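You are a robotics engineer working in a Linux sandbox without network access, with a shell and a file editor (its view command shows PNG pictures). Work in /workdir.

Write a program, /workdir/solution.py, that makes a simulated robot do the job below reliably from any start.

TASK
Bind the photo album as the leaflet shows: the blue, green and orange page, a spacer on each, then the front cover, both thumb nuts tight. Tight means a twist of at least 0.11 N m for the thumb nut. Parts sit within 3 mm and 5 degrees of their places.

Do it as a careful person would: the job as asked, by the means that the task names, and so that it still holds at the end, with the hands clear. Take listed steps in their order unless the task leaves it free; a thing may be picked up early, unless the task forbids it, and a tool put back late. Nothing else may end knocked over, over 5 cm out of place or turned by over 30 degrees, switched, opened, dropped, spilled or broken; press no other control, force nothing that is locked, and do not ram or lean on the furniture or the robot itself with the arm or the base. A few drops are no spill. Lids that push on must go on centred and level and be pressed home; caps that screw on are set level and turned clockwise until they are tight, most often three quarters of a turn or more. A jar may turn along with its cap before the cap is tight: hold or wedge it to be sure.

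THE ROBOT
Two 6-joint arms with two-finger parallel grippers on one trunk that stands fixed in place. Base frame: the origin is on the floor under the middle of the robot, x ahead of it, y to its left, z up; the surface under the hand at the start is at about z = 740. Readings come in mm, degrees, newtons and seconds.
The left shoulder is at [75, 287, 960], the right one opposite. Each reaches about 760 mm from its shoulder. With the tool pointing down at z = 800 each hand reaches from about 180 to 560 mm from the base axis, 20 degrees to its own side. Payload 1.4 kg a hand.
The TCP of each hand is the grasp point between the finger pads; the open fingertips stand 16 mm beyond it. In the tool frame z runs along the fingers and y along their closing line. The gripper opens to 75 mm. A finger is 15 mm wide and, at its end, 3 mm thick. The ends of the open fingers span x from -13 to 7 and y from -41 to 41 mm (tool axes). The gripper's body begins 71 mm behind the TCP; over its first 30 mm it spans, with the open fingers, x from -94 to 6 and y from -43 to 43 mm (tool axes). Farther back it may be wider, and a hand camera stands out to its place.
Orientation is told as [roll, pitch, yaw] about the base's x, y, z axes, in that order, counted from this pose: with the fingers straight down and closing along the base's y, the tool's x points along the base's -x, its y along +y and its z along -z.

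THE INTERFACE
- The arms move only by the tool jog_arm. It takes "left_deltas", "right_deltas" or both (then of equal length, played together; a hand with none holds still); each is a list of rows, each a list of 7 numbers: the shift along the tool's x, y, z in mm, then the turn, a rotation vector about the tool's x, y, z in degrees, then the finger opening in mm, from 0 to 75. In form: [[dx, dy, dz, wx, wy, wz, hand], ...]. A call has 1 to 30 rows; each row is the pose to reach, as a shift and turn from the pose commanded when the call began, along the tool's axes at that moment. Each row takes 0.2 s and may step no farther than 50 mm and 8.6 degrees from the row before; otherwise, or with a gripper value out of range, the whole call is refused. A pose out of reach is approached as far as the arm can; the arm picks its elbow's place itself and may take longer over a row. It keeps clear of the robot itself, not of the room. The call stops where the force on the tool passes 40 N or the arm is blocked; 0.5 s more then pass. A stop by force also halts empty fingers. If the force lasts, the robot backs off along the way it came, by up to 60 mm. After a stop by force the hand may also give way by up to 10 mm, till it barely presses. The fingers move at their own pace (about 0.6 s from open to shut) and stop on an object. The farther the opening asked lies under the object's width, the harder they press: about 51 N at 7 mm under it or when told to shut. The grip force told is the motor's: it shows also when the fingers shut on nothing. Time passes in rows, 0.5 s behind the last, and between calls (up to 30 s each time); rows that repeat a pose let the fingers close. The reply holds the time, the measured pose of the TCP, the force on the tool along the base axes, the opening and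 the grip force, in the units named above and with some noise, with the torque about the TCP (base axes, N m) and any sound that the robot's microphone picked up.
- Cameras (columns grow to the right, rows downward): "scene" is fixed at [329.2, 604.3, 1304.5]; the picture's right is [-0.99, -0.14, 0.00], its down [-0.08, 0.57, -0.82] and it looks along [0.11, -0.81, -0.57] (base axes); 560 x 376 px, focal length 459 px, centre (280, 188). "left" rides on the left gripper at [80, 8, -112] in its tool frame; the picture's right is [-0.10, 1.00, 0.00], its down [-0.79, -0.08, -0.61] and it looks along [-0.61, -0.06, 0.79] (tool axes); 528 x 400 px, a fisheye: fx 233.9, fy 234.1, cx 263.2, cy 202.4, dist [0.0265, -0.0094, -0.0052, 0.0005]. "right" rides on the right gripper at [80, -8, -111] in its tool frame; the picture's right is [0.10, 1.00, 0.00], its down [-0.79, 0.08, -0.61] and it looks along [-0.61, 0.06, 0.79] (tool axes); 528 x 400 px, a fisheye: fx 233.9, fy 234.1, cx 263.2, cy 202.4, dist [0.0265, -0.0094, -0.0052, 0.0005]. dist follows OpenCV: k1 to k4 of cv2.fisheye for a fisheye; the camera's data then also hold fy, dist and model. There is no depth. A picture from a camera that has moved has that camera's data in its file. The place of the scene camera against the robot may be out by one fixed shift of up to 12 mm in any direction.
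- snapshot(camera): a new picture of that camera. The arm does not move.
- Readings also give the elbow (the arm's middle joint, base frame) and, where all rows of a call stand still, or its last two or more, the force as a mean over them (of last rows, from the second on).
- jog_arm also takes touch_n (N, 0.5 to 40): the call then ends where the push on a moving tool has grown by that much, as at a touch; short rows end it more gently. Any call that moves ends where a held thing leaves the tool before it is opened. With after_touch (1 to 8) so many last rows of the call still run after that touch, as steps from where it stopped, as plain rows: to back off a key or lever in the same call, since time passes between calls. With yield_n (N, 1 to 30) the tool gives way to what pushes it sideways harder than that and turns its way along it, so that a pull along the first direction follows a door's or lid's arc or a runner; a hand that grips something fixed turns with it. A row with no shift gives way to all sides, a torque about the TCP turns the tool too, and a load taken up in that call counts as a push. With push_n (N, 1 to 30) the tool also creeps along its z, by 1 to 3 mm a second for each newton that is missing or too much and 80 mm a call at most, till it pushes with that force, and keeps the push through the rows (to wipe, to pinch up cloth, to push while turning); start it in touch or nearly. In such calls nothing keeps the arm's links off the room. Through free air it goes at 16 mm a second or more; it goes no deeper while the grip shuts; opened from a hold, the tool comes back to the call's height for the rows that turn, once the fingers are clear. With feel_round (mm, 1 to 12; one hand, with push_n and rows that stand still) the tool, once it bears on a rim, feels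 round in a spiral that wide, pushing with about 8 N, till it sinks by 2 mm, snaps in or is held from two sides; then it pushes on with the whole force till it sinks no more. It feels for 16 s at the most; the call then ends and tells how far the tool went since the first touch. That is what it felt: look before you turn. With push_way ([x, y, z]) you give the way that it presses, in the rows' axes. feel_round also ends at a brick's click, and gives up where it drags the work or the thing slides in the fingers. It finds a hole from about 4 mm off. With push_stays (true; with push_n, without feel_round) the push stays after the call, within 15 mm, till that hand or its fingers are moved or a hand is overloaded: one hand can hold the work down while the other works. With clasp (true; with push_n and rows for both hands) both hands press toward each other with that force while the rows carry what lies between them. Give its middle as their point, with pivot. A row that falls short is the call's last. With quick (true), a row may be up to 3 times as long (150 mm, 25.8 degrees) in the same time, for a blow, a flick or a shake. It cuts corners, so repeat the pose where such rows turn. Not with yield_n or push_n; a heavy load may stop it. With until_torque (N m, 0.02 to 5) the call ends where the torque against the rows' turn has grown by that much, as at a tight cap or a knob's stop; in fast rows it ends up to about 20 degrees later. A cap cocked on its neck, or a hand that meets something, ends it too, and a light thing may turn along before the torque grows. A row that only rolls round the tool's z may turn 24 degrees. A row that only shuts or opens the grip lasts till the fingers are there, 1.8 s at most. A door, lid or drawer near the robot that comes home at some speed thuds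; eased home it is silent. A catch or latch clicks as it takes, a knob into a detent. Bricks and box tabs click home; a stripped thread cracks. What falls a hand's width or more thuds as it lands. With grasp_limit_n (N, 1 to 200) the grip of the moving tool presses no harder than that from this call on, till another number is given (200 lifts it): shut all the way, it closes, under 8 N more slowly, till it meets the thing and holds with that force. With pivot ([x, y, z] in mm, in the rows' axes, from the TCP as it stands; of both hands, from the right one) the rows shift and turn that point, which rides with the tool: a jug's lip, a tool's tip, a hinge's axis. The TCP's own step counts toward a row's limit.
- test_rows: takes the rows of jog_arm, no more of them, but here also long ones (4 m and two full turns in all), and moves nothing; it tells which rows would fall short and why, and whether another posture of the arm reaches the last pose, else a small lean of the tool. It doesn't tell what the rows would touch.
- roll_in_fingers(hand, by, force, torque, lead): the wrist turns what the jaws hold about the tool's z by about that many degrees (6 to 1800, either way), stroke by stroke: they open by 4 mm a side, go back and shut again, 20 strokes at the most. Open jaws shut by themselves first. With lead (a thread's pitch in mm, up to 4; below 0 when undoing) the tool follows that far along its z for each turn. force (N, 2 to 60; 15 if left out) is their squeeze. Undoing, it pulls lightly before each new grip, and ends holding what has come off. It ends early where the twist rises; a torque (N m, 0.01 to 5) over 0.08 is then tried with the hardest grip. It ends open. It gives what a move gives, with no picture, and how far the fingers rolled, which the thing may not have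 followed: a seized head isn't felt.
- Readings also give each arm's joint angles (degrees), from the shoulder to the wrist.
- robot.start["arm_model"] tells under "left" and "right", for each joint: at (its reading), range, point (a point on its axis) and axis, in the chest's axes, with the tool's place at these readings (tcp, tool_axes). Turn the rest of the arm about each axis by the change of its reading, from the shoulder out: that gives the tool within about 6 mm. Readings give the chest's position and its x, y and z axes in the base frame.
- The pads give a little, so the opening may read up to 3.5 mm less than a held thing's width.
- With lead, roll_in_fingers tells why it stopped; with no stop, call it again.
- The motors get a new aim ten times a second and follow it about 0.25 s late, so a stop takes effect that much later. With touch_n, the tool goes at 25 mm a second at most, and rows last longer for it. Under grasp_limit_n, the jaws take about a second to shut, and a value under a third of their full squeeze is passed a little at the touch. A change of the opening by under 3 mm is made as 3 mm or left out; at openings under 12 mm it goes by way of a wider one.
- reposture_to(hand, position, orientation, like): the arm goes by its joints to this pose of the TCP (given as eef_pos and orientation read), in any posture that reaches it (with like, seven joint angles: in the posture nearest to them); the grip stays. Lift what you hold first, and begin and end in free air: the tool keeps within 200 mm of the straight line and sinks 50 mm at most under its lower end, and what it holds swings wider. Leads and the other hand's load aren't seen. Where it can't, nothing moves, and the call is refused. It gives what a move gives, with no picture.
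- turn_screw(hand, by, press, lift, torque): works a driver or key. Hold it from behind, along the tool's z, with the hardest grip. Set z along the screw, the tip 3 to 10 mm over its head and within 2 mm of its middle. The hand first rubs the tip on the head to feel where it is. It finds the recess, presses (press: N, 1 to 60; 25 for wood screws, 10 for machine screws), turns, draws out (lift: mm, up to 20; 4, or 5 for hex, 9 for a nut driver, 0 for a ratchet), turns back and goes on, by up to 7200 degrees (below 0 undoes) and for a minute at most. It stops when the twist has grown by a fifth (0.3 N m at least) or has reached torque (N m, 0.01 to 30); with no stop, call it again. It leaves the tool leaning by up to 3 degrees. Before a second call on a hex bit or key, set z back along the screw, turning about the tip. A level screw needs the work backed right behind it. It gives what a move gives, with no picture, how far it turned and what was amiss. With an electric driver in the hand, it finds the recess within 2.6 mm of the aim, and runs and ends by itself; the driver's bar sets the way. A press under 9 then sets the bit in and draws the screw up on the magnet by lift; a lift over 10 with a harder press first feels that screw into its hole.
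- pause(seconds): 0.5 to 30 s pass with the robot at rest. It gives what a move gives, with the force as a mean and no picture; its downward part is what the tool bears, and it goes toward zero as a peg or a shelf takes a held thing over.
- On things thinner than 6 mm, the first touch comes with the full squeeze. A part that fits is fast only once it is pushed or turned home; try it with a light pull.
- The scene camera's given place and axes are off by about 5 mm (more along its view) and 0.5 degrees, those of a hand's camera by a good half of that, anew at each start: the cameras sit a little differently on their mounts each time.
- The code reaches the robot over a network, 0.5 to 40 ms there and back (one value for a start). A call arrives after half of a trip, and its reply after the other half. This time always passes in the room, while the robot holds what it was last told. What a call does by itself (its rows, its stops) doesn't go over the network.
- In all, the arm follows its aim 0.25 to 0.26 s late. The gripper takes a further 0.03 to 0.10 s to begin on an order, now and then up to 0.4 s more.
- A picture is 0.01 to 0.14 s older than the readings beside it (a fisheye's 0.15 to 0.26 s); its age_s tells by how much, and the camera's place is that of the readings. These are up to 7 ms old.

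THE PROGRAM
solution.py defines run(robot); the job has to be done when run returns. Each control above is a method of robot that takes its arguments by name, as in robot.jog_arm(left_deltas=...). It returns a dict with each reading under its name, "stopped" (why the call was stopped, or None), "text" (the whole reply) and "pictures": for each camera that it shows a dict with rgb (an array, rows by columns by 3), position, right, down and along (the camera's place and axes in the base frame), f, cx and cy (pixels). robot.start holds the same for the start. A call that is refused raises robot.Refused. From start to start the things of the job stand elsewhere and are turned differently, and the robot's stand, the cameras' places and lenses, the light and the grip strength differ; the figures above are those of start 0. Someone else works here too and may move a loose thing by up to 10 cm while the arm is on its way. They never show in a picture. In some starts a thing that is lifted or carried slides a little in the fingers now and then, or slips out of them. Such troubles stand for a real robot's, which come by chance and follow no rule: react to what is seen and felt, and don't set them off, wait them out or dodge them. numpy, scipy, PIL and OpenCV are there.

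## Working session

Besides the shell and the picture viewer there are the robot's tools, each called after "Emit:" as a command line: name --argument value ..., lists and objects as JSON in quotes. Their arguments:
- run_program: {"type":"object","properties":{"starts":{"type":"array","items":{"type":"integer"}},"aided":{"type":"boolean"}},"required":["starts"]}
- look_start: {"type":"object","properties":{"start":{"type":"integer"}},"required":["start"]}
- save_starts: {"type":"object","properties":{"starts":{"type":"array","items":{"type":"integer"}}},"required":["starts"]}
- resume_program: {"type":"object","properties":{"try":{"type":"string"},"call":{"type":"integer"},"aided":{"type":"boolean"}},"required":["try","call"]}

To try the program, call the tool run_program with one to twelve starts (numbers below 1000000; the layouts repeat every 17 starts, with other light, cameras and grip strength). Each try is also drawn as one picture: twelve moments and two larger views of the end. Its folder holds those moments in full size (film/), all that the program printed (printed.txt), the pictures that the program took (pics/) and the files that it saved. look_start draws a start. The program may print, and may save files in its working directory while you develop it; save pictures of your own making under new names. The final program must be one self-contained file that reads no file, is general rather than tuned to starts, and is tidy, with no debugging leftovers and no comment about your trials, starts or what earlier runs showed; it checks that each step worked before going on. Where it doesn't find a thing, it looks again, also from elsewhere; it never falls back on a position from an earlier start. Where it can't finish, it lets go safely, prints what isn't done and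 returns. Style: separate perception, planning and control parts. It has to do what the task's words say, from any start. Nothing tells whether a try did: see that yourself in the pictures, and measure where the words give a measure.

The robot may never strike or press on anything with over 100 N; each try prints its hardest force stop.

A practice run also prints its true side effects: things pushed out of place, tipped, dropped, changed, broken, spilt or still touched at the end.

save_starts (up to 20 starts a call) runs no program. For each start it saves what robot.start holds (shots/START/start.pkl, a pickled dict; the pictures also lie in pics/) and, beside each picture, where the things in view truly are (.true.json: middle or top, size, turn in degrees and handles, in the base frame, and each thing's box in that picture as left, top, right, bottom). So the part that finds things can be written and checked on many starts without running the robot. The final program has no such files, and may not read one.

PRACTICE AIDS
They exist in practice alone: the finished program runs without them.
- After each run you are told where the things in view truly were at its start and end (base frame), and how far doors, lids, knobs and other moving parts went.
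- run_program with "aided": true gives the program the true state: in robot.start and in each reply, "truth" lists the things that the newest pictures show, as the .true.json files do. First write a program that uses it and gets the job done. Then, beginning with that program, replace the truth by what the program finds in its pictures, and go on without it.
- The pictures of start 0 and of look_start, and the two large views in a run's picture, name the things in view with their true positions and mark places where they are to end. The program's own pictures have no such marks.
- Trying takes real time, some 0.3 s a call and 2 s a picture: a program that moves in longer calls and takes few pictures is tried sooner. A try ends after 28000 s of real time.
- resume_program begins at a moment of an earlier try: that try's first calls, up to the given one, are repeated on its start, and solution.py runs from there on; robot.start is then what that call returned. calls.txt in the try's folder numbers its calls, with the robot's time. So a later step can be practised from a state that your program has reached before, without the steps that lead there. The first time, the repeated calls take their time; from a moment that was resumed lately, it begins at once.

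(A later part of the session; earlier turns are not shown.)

View /workdir/m.png

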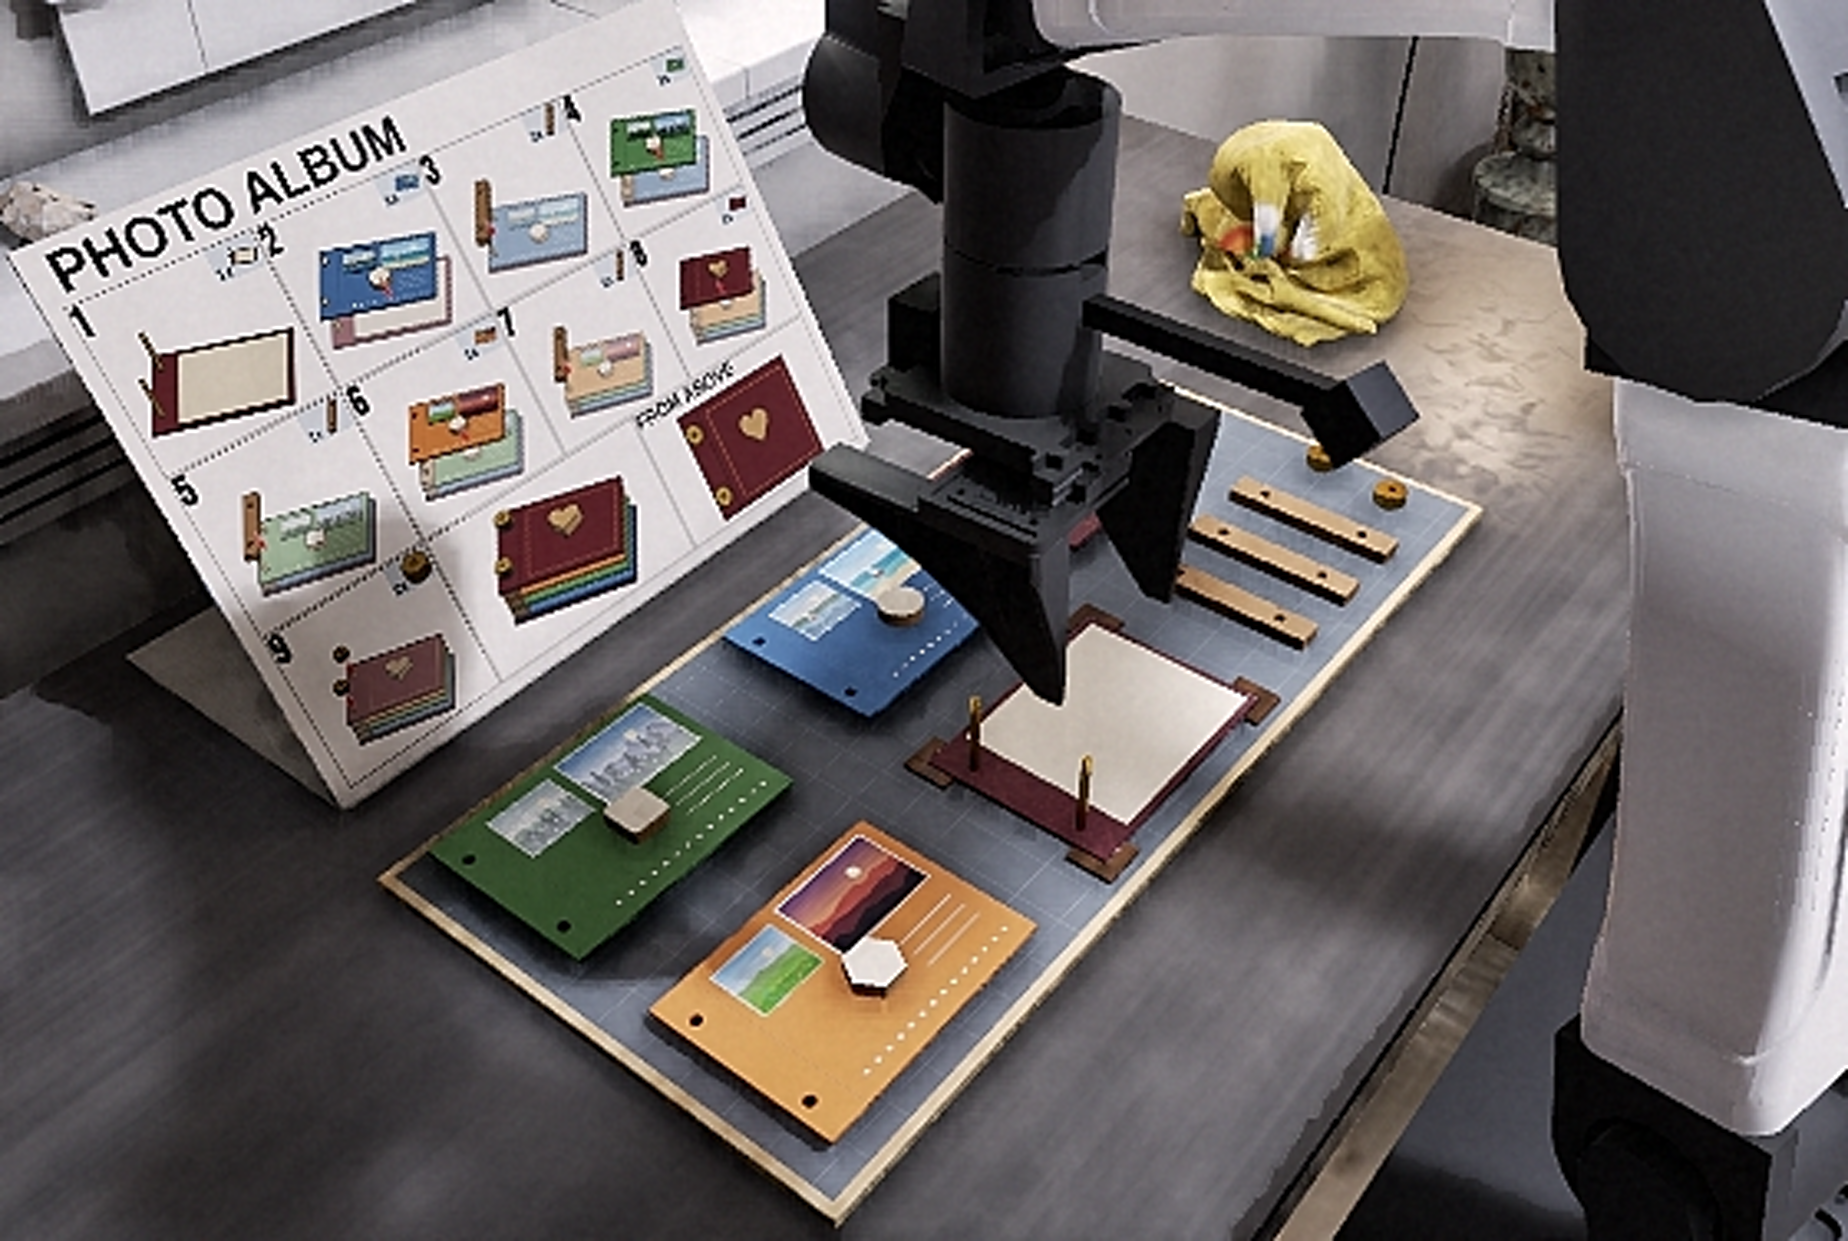

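```bash
mkdir -p /workdir/dev; cd /workdir; cat > solution.py <<'E'
import numpy as np, pickle, time
from scipy.spatial.transform import Rotation as Rot
R0=np.diag([-1.,1,-1])
def rpy2R(o): return Rot.from_euler('xyz',o,degrees=True).as_matrix()@R0
LOG=[]
def run(robot):
    st={'r':robot.start}
    def pose(h):
        r=st['r']; return np.array(r[h+'_eef_pos']),rpy2R(r[h+'_orientation'])
    def go(h,p,o,op=75,show=False):
        p0,Ra=pose(h); Rb=rpy2R(o)
        d=Ra.T@(np.array(p,float)-p0); w=Rot.from_matrix(Ra.T@Rb).as_rotvec(degrees=True)
        n=int(max(1,np.ceil(np.linalg.norm(d)/30),np.ceil(np.linalg.norm(w)/7)))
        rows=[[*(d*k/n),*(w*k/n),op] for k in range(1,n+1)]
        t=time.time()
        r=robot.jog_arm(**{h+'_deltas':[[float(x) for x in q] for q in rows]}); st['r']=r
        print('go',h,p,o,'->',r[h+'_eef_pos'],r[h+'_orientation'],r[h+'_wrist_force'],r['stopped'],list(r.get('pictures',{}).keys()),round(time.time()-t,2))
        if show: print(r['text']); print(r.keys())
    def snap(c,tag):
        t=time.time()
        r=robot.snapshot(camera=c)
        p=r['pictures'][c]
        LOG.append((tag,c,dict(p),{k:v for k,v in r.items() if k!='pictures'}))
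        print('snap',tag,round(time.time()-t,2),p['age_s'])
        return r
    go('left',[300,250,950],[0,0,0],show=True)
    go('right',[414,-70,900],[0,0,0])
    r=snap('right','back900'); print(r['text']); print(r.keys())
    go('right',[414,-70,830],[0,0,0]); snap('right','back830')
    go('right',[414,-8,825],[0,0,0]); snap('right','posts825')
    go('right',[414,-255,800],[0,0,0]); snap('right','spacers800')
    go('right',[410,-350,785],[0,0,0]); snap('right','nuts785')
    go('right',[410,-350,785],[0,0,0],op=20); snap('right','nuts785_20')
    go('right',[410,-350,785],[0,0,0],op=0); snap('right','nuts785_0')
    go('right',[410,-350,830],[0,0,0],op=75)
    go('right',[562,-260,810],[0,-15,0]); snap('right','front810')
    go('right',[562,-70,810],[0,-20,20]); snap('right','blue810')
    go('right',[350,-250,900],[0,0,0])
    go('left',[412,135,900],[0,0,0]); 
    go('left',[412,135,800],[0,0,0]); snap('left','orange800')
    go('left',[412,135,800],[0,0,-90]); snap('left','orange800_90')
    go('left',[562,135,810],[0,-10,-90]); snap('left','green_90')
    go('left',[562,135,810],[0,-15,0]); snap('left','green')
    go('left',[414,-8,860],[0,0,-60]); 
    go('left',[414,-50,830],[0,-10,-90]); snap('left','back_90')
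    pickle.dump(LOG,open('log.pkl','wb'))
E
```

```text
(no output)
```

Emit:
run_program --starts '[0]' --aided true

```text
start 0: the program ran to its end; ended at 36 s after 33 calls; force stops 0; side effects: none; picture: runs/003_start0/film.png
truly, at the start (base frame, mm): album page middle [562.0, -70.0, 762.0], turned -90.0 degrees; album spacer middle [414.0, -205.0, 753.0], turned -90.0 degrees; album page middle [562.0, 135.0, 762.0], turned -90.0 degrees; album spacer middle [414.0, -255.0, 753.0], turned -90.0 degrees; album page middle [412.0, 135.0, 762.0], turned -90.0 degrees; album spacer middle [414.0, -305.0, 753.0], turned -90.0 degrees; front cover middle [562.0, -260.0, 763.0], turned -90.0 degrees; thumb nut middle [379.0, -365.0, 755.0], turned -90.0 degrees; thumb nut middle [439.0, -365.0, 755.0], turned -90.0 degrees; back cover middle [414.0, -70.0, 775.0], turned -90.0 degrees; photo album project board middle [484.0, -80.0, 748.0], turned -90.0 degrees
truly, at the end (base frame, mm): album page middle [562.0, -70.0, 762.0], turned -90.0 degrees; album spacer middle [414.0, -205.0, 753.0], turned -90.0 degrees; album page middle [562.0, 135.0, 762.0], turned -90.0 degrees; album spacer middle [414.0, -255.0, 753.0], turned -90.0 degrees; album page middle [412.0, 135.0, 762.0], turned -90.0 degrees; album spacer middle [414.0, -305.0, 753.0], turned -90.0 degrees; front cover middle [562.0, -260.0, 763.0], turned -90.0 degrees; thumb nut middle [379.0, -365.0, 755.0], turned -90.0 degrees; thumb nut middle [439.0, -365.0, 755.0], turned -90.0 degrees; back cover middle [414.0, -70.0, 775.0], turned -90.0 degrees; photo album project board middle [484.0, -80.0, 748.0], turned -90.0 degrees; photo album leaflet middle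 [778.0, -59.0, 873.0], turned -92.0 degrees; yellow rainbow t-shirt middle [594.0, -599.0, 773.0], its own corners (two of the hem, then the upper outer ends) [[528.0, -602.0, 741.0], [584.0, -604.0, 741.0], [622.0, -698.0, 741.0], [536.0, -521.0, 746.0]], the middle of its top edge [677.0, -605.0, 742.0], 20% lying open
', "left joints allow a turn about the tool's z of", 'chest position', 'chest axes', 'truth', 'pictures'])
go right [414, -70, 900] [0, 0, 0] -> [415.8, -68.9, 901.2] [0.6, -0.4, 0.0] [-2.9, -1.4, -0.8] None [] 1.48
snap back900 0.82 0.199
taken
dict_keys(['stopped', 'text', 'taken', 'truth', 'pictures'])
go right [414, -70, 830] [0, 0, 0] -> [411.3, -72.3, 833.1] [-0.5, 0.4, 0.0] [-2.2, -2.0, -0.7] None [] 0.99
snap back830 0.84 0.179
go right [414, -8, 825] [0, 0, 0] -> [414.0, -8.1, 822.4] [0.1, -0.1, 0.1] [-3.5, -1.6, -0.2] None [] 1.15
snap posts825 0.67 0.191
go right [414, -255, 800] [0, 0, 0] -> [413.3, -256.2, 797.9] [-0.6, 0.7, -0.2] [2.1, 0.5, -0.2] None [] 2.19
snap spacers800 0.63 0.204
go right [410, -350, 785] [0, 0, 0] -> [412.9, -349.4, 787.0] [0.0, -0.6, 0.0] [-0.9, 0.0, 0.1] None [] 1.12
snap nuts785 0.7 0.193
go right [410, -350, 785] [0, 0, 0] -> [410.6, -349.3, 784.6] [0.1, -0.3, -0.1] [0.2, -0.4, 0.1] None [] 1.71
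snap nuts785_20 0.8 0.193
go right [410, -350, 785] [0, 0, 0] -> [409.5, -349.9, 784.2] [0.1, 0.1, 0.2] [0.7, 0.0, -0.2] None [] 1.39
snap nuts785_0 0.74 0.192
go right [410, -350, 830] [0, 0, 0] -> [406.7, -350.2, 826.3] [0.1, 0.7, 0.2] [1.2, -0.7, -1.0] None [] 1.25
go right [562, -260, 810] [0, -15, 0] -> [566.9, -258.2, 816.2] [0.4, -15.8, 0.1] [-3.3, 0.2, -0.3] None [] 2.2
snap front810 0.87 0.188
go right [562, -70, 810] [0, -20, 20] -> [563.2, -68.6, 809.6] [0.0, -20.0, 19.6] [-4.6, -2.8, -0.2] None [] 2.19
snap blue810 0.92 0.177
go right [350, -250, 900] [0, 0, 0] -> [345.5, -253.4, 899.0] [-0.4, 0.2, 0.1] [2.1, 0.1, 0.2] None [] 2.14
go left [412, 135, 900] [0, 0, 0] -> [416.2, 135.8, 901.8] [-0.2, -0.5, -0.5] [-1.7, 1.5, 0.0] None [] 1.44
go left [412, 135, 800] [0, 0, 0] -> [412.2, 135.8, 806.1] [-0.1, -0.3, 0.0] [1.0, -0.7, 0.1] None [] 1.08
snap orange800 0.78 0.23
go left [412, 135, 800] [0, 0, -90] -> [407.6, 133.4, 793.6] [-1.0, 0.1, -89.5] [1.6, -0.8, -1.0] None [] 2.95
snap orange800_90 0.87 0.219
go left [562, 135, 810] [0, -10, -90] -> [558.6, 131.9, 810.6] [-0.1, -9.7, -90.3] [0.0, -0.5, 0.7] None [] 2.39
snap green_90 0.77 0.218
go left [562, 135, 810] [0, -15, 0] -> [565.4, 131.6, 809.0] [-0.5, -14.9, -0.4] [3.7, -0.6, -0.7] None [] 2.63
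snap green 0.65 0.206
go left [414, -8, 860] [0, 0, -60] -> [419.4, -6.5, 863.3] [0.8, -0.5, -59.2] [-2.8, 3.1, 0.4] None [] 2.2
go left [414, -50, 830] [0, -10, -90] -> [411.4, -44.5, 824.1] [-0.8, -9.2, -89.3] [-3.1, 2.4, -0.5] None [] 1.85
snap back_90 0.71 0.202
```

```bash
cd /workdir; ls runs/003_start0 runs/003_start0/pics | head -60; head -c 2500 runs/003_start0/printed.txt; head -5 runs/003_start0/calls.txt | cut -c1-300
cat > dev/mont.py <<'E'
import cv2,numpy as np,sys
def montage(ims,cols,out='/workdir/m.png',s=1.0):
    ims=[cv2.resize(i,None,fx=s,fy=s,interpolation=cv2.INTER_CUBIC if s>=1 else cv2.INTER_AREA) for i in ims]
    h=max(i.shape[0] for i in ims); w=max(i.shape[1] for i in ims)
    ims=[cv2.copyMakeBorder(i,0,h-i.shape[0],0,w-i.shape[1],cv2.BORDER_CONSTANT) for i in ims]
    while len(ims)%cols: ims.append(np.zeros_like(ims[0]))
    cv2.imwrite(out,np.vstack([np.hstack(ims[i:i+cols]) for i in range(0,len(ims),cols)]))
if __name__=='__main__':
    montage([cv2.imread(f) for f in sys.argv[3:]],int(sys.argv[1]),s=float(sys.argv[2]))
E
python3 dev/mont.py 3 1.2 $(ls runs/003_start0/pics/*.png | grep -v 000_ | head -9)
```

```text
runs/003_start0:
calls.txt
film
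film.png
log.pkl
pics
printed.txt
solution.py

runs/003_start0/pics:
000_left.json
000_left.png
000_right.json
000_right.png
000_scene.json
000_scene.png
003_right.json
003_right.png
006_right.json
006_right.png
008_right.json
008_right.png
010_right.json
010_right.png
012_right.json
012_right.png
015_right.json
015_right.png
017_right.json
017_right.png
020_right.json
020_right.png
023_right.json
023_right.png
028_left.json
028_left.png
030_left.json
030_left.png
033_left.json
033_left.png
035_left.json
035_left.png
039_left.json
039_left.png
go left [300, 250, 950] [0, 0, 0] -> [297.7, 251.0, 948.1] [0.3, 0.1, 0.2] [-0.5, -0.5, 1.2] None [] 1.97
t: 2.0
left_eef_pos: [297.7, 251.0, 948.1]
left_orientation: [0.3, 0.1, 0.2]
left_wrist_force: [-0.5, -0.5, 1.2]
left_ft_torque: [0.01, 0.01, 0.01]
left_opening: 75.1
left_grip_force: 0.0
left_joint angles: [10.0, 3.6, 0.0, 108.1, 68.4, 90.2, 10.2]
left_elbow: [96.0, 293.7, 1223.0]
right_eef_pos: [325.7, -223.8, 962.7]
right_orientation: [0.5, -0.2, -0.1]
right_wrist_force: [-1.1, -0.2, -0.1]
right_ft_torque: [0.0, -0.03, -0.02]
right_opening: 75.1
right_grip_force: 0.0
right_joint angles: [13.6, 10.0, 0.0, 97.6, 72.1, 89.6, 13.7]
right_elbow: [123.9, -285.1, 1219.9]
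left joints allow a turn about the tool's z of: [130.0, -110.0]
chest position: [-0.0, -0.0, 959.9]
chest axes: [[1.0, 0.0, 0.0], [0.0, 1.0, 0.0], [0.0, 0.0, 1.0]]
dict_keys(['stopped', 'text', 't', 'left_eef_pos', 'left_orientation', 'left_wrist_force', 'left_ft_torque', 'left_opening', 'left_grip_force', 'left_joint angles', 'left_elbow', 'right_eef_pos', 'right_orientation', 'right_wrist_force', 'right_ft_torque', 'right_opening', 'right_grip_force', 'right_joint angles', 'right_elbow', "left joints allow a turn about the tool's z of", 'chest position', 'chest axes', 'truth', 'pictures'])
go right [414, -70, 900] [0, 0, 0] -> [415.8, -68.9, 901.2] [0.6, -0.4, 0.0] [-2.9, -1.4, -0.8] None [] 1.48
snap back900 0.82 0.199
taken
dict_keys(['stopped', 'text', 'taken', 'truth', 'pictures'])
go right [414, -70, 830] [0, 0, 0] -> [411.3, -72.3, 833.1] [-0.5, 0.4, 0.0] [-2.2, -2.0, -0.7] None [] 0.99
snap back830 0.84 0.179
go right [414, -8, 825] [0, 0, 0] -> [414.0, -8.1, 822.4] [0.1, -0.1, 0.1] [-3.5, -1.6, -0.2] None [] 1.15
snap posts825 0.67 0.191
go right [414, -255, 800] [0, 0, 0] -> [413.3, -256.2, 797.9] [-0.6, 0.7, -0.2] [2.1, 0.5, -0.2] None [] 2.19
snap spacers800 0.63 0.204
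go right [410, -350, 785] [0, 0, 0] -> [412.9, -349.4, 787.0] [0.0, -0.6, 0.0] [-0.9, 0.0, 0.1] None [] 1.12
snap nuts785 0.7 0.193
go right [410, -350, 785] [0, 0, 0] -> [410.6, -349.3, 784.6] [0.1, -0.3, -0.1] [0.2, -0.4, 0.1] None [] 1.71
snap nuts785_20 0.8 0.193
go right [410, -350, 785] [0, 0, 0] -> [409.5, -349.9, 784.2] [0.1, 0.1, 0.2] [0.7, 0.0, -0.2] None [] 1.39
snap nuts785_0 0.74 0.192
go right [410, -350, 830] [0, 0, 0] -> [406.7, -350.2, 826.3] [0.1, 0.7, 0.2] [1.2, -0.7, -1.0] None [] 1.25
go right [562, -260, 810] [0, -15, 0] -> [566.9, -258.2, 816.2] [0.4, -15.8, 0.1] [-3.3, 0.2, -0.3] None [] 1 2.0 s jog_arm
2 3.9 s jog_arm
3 3.9 s snapshot
4 5.1 s jog_arm
5 5.1 s snapshot
```

View /workdir/m.png

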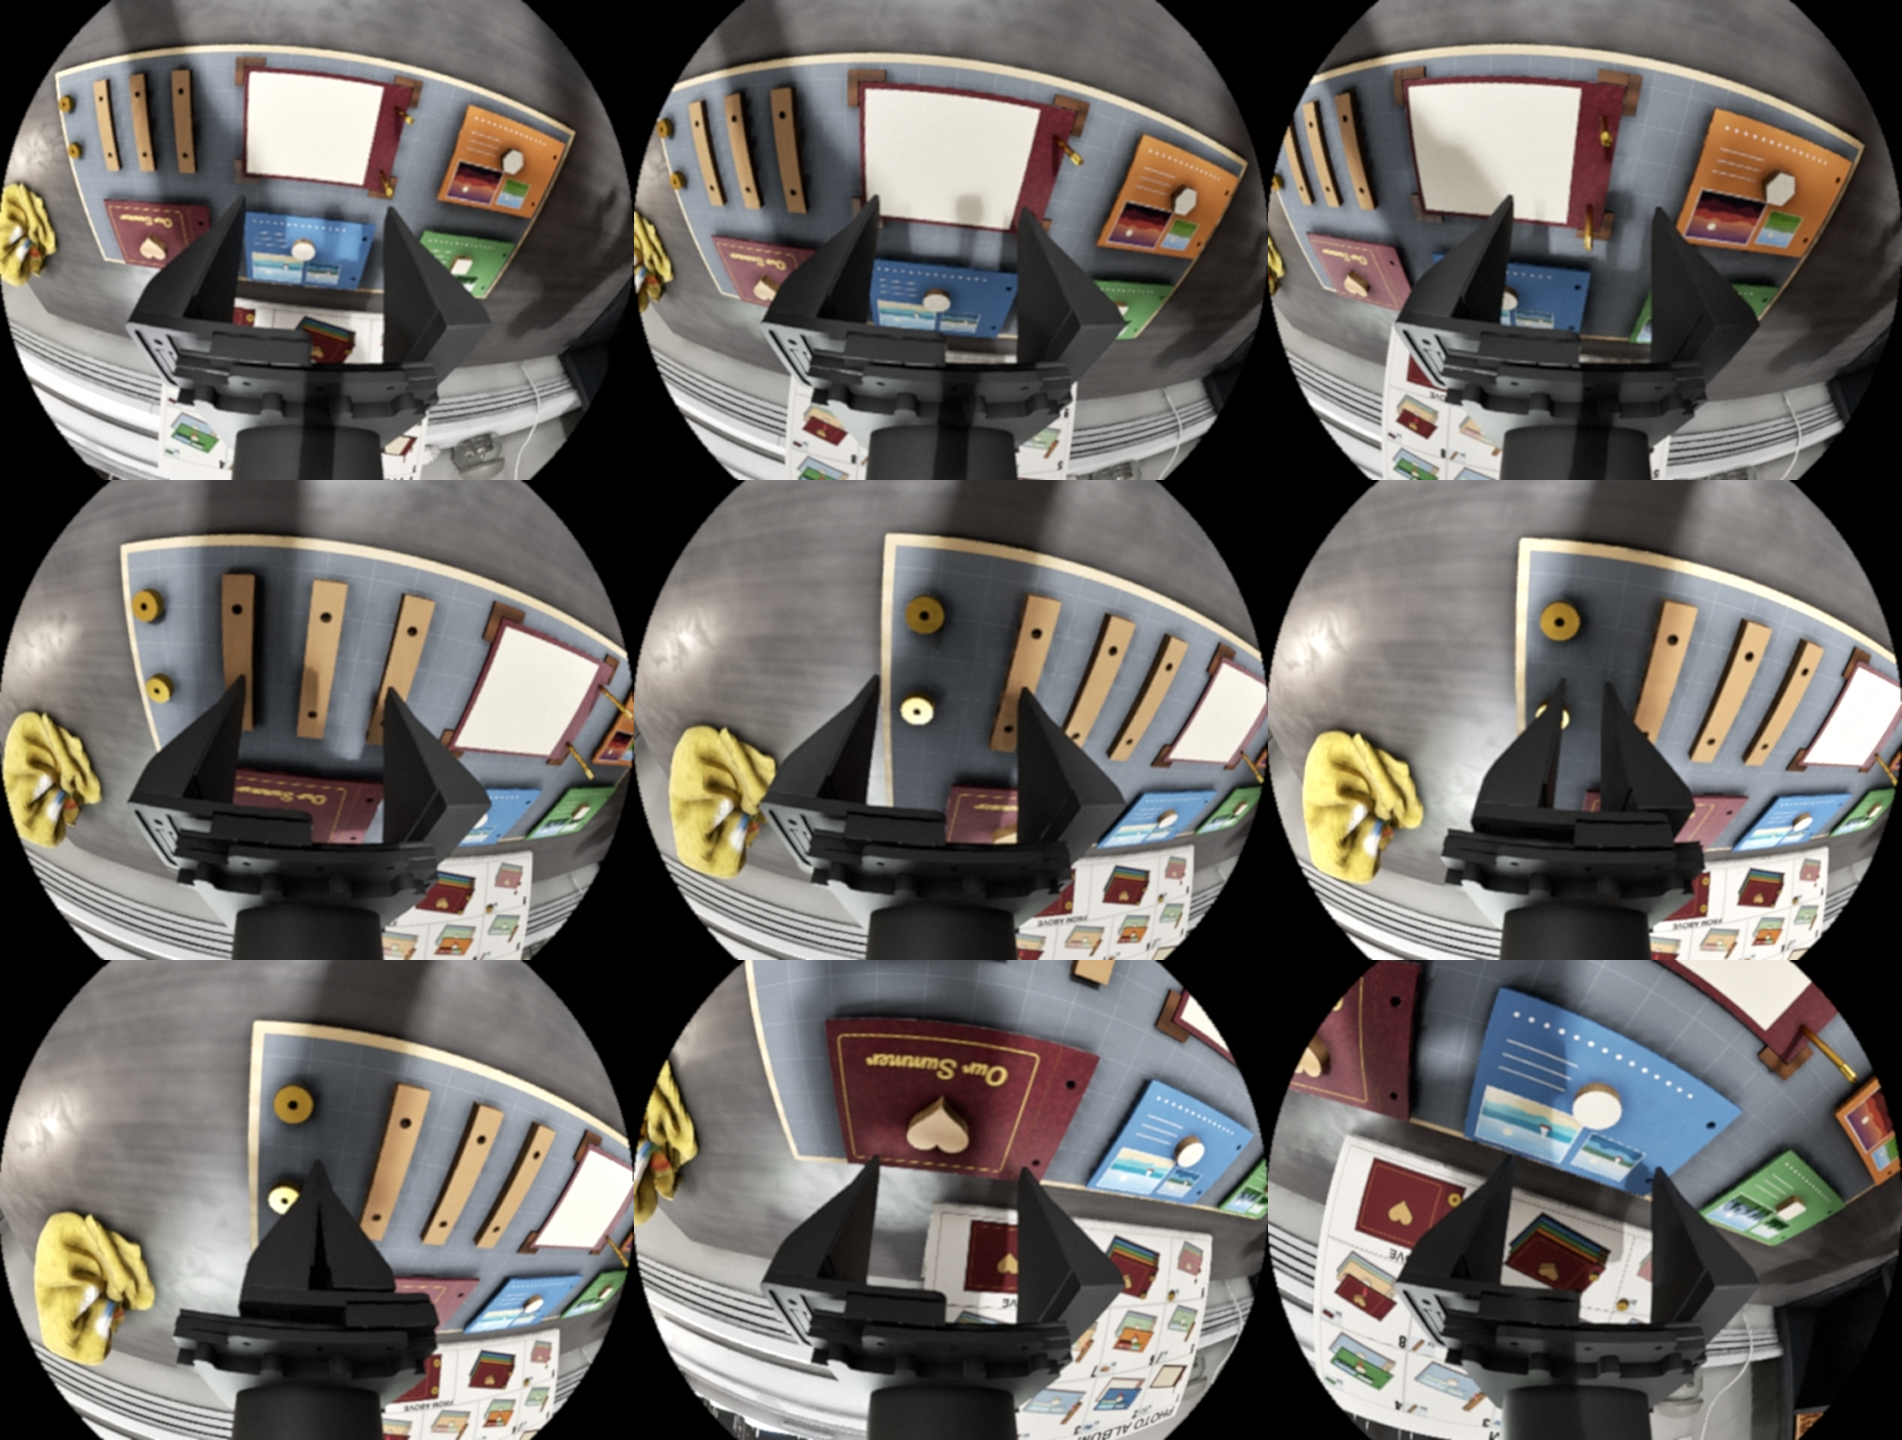

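```bash
cd /workdir; python3 dev/mont.py 3 1.2 $(ls runs/003_start0/pics/*left.png )
```

```text
(no output)
```

View /workdir/m.png

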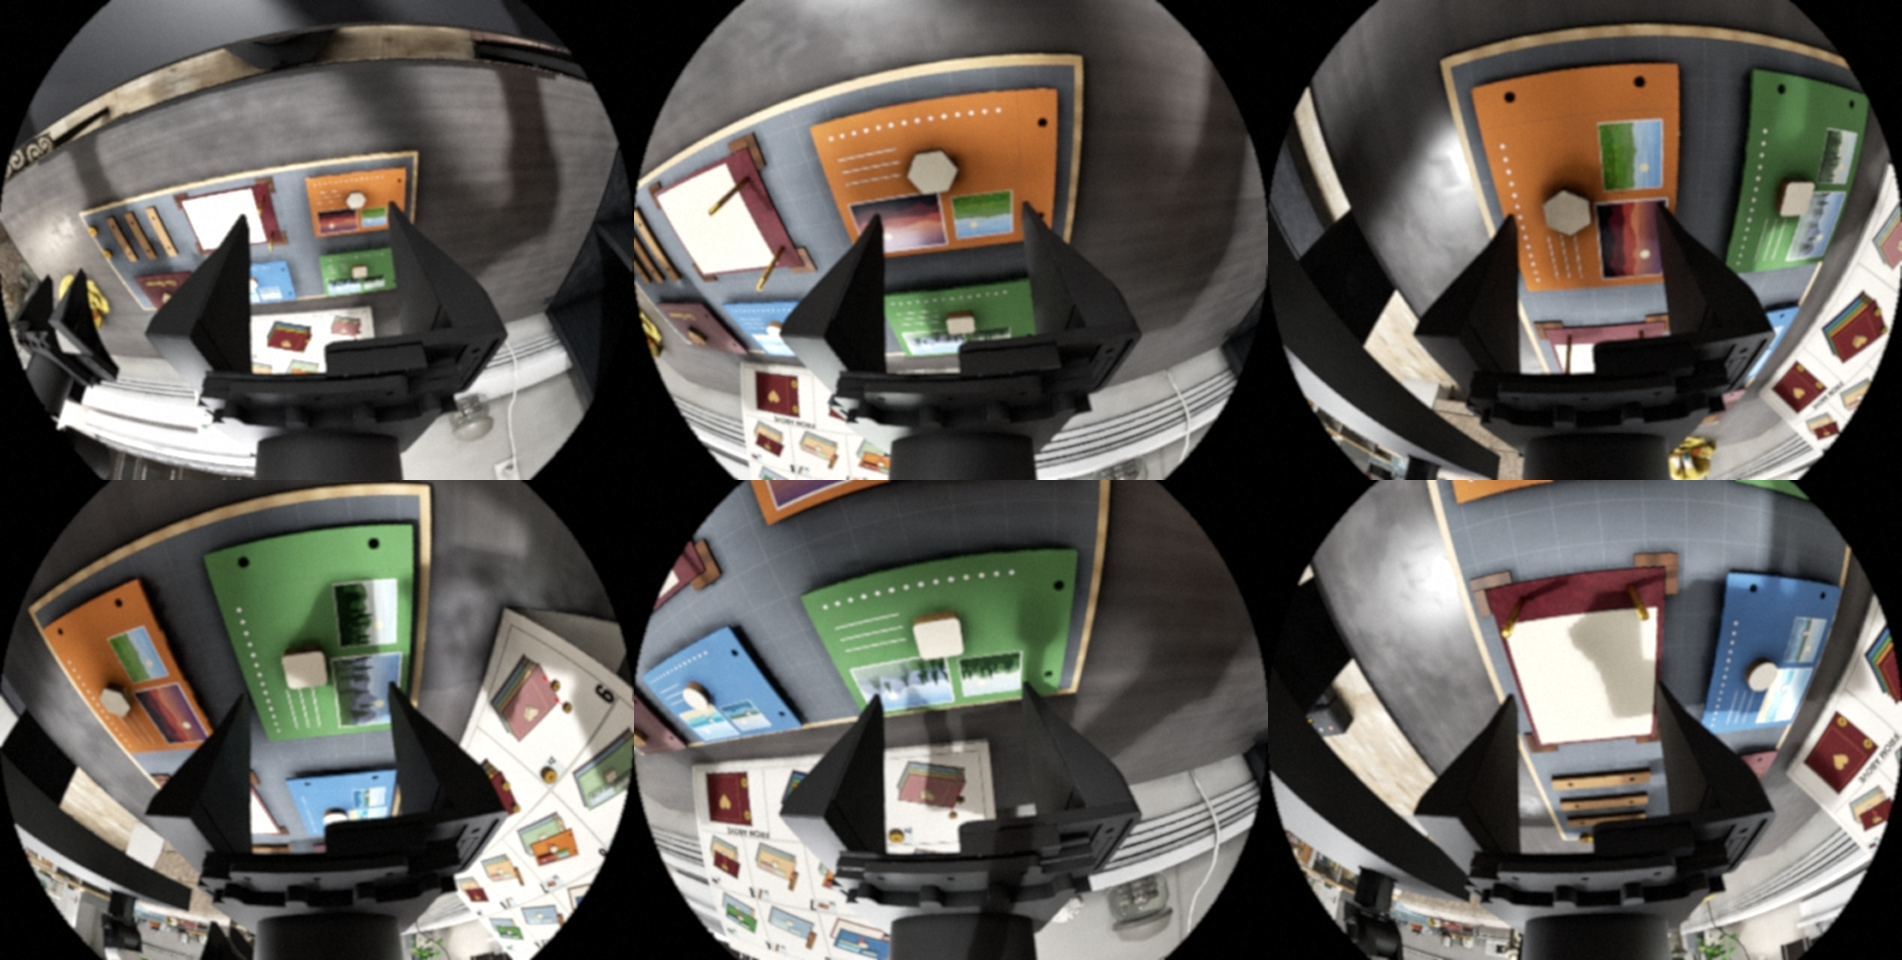

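```bash
cd /workdir; cat > dev/geo0.py <<'E'
import numpy as np, cv2, pickle, sys
sys.path.insert(0,'/workdir/dev')
from mont import montage
from scipy.spatial.transform import Rotation as Rot
from scipy.optimize import least_squares
L=pickle.load(open('runs/003_start0/log.pkl','rb'))
def proj(p,R,t,P):
    c=(P-t)@R; r=np.hypot(c[...,0],c[...,1])+1e-9; th=np.arctan2(r,c[...,2]); k=p['dist']; t2=th*th
    d=th*(1+t2*(k[0]+t2*(k[1]+t2*(k[2]+t2*k[3]))))/r
    return np.stack([p['f']*d*c[...,0]+p['cx'],p['fy']*d*c[...,1]+p['cy']],-1)
O=np.array([414,-70,0.])
def solve(p,pairs):
    R=np.c_[p['right'],p['down'],p['along']]; R=Rot.from_matrix(R).as_matrix(); t=p['position']-O
    P=np.array([a for a,b in pairs],float); U=np.array([b for a,b in pairs],float)
    f=lambda x:(proj(p,Rot.from_rotvec(x[:3]).as_matrix()@R,t+x[3:],P)-U).ravel()
    s=least_squares(f,np.zeros(6)); print(np.degrees(s.x[:3]).round(1),s.x[3:].round(1),s.fun.round(1))
    return Rot.from_rotvec(s.x[:3]).as_matrix()@R,t+s.x[3:]
def ortho(p,R,t,x0,x1,y0,y1,z,res):
    X,Y=np.meshgrid(np.arange(x1,x0,-res),np.arange(y1,y0,-res),indexing='ij')
    u=proj(p,R,t,np.stack([X,Y,X*0+z],-1)).astype(np.float32)
    return cv2.remap(p['rgb'][...,::-1].copy(),u[...,0],u[...,1],cv2.INTER_CUBIC)
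if __name__=='__main__':
    p=L[0][2]
    m=lambda x,y:((x+.5)/1.2-.5,(y+.5)/1.2-.5)
    R,t=solve(p,[((-75,-320,748),m(55,73)),((-75,300,748),m(576,131)),((215,-320,748),m(103,261)),((-55,132,759),m(468,105)),((51,132,759),m(438,199)),((-53,-126,758),m(189,69)),((53,-126,758),m(194,172)),((95,-73,759),m(247,212)),((93,-265,759),m(104,199))])
    cv2.imwrite('m.png',ortho(p,R,t,-100,240,-340,320,752,0.4))
E
python3 dev/geo0.py
```

```text
[-1.5 -0.4  1.2] [ 7.3 -2.6 -0.5] [ 0.3 -0.2 -1.   0.1  1.3 -0.5  1.4 -0.7 -0.  -0.   0.4  0.2  1.   0.9
 -2.1 -0.2 -1.1  0.4]
```

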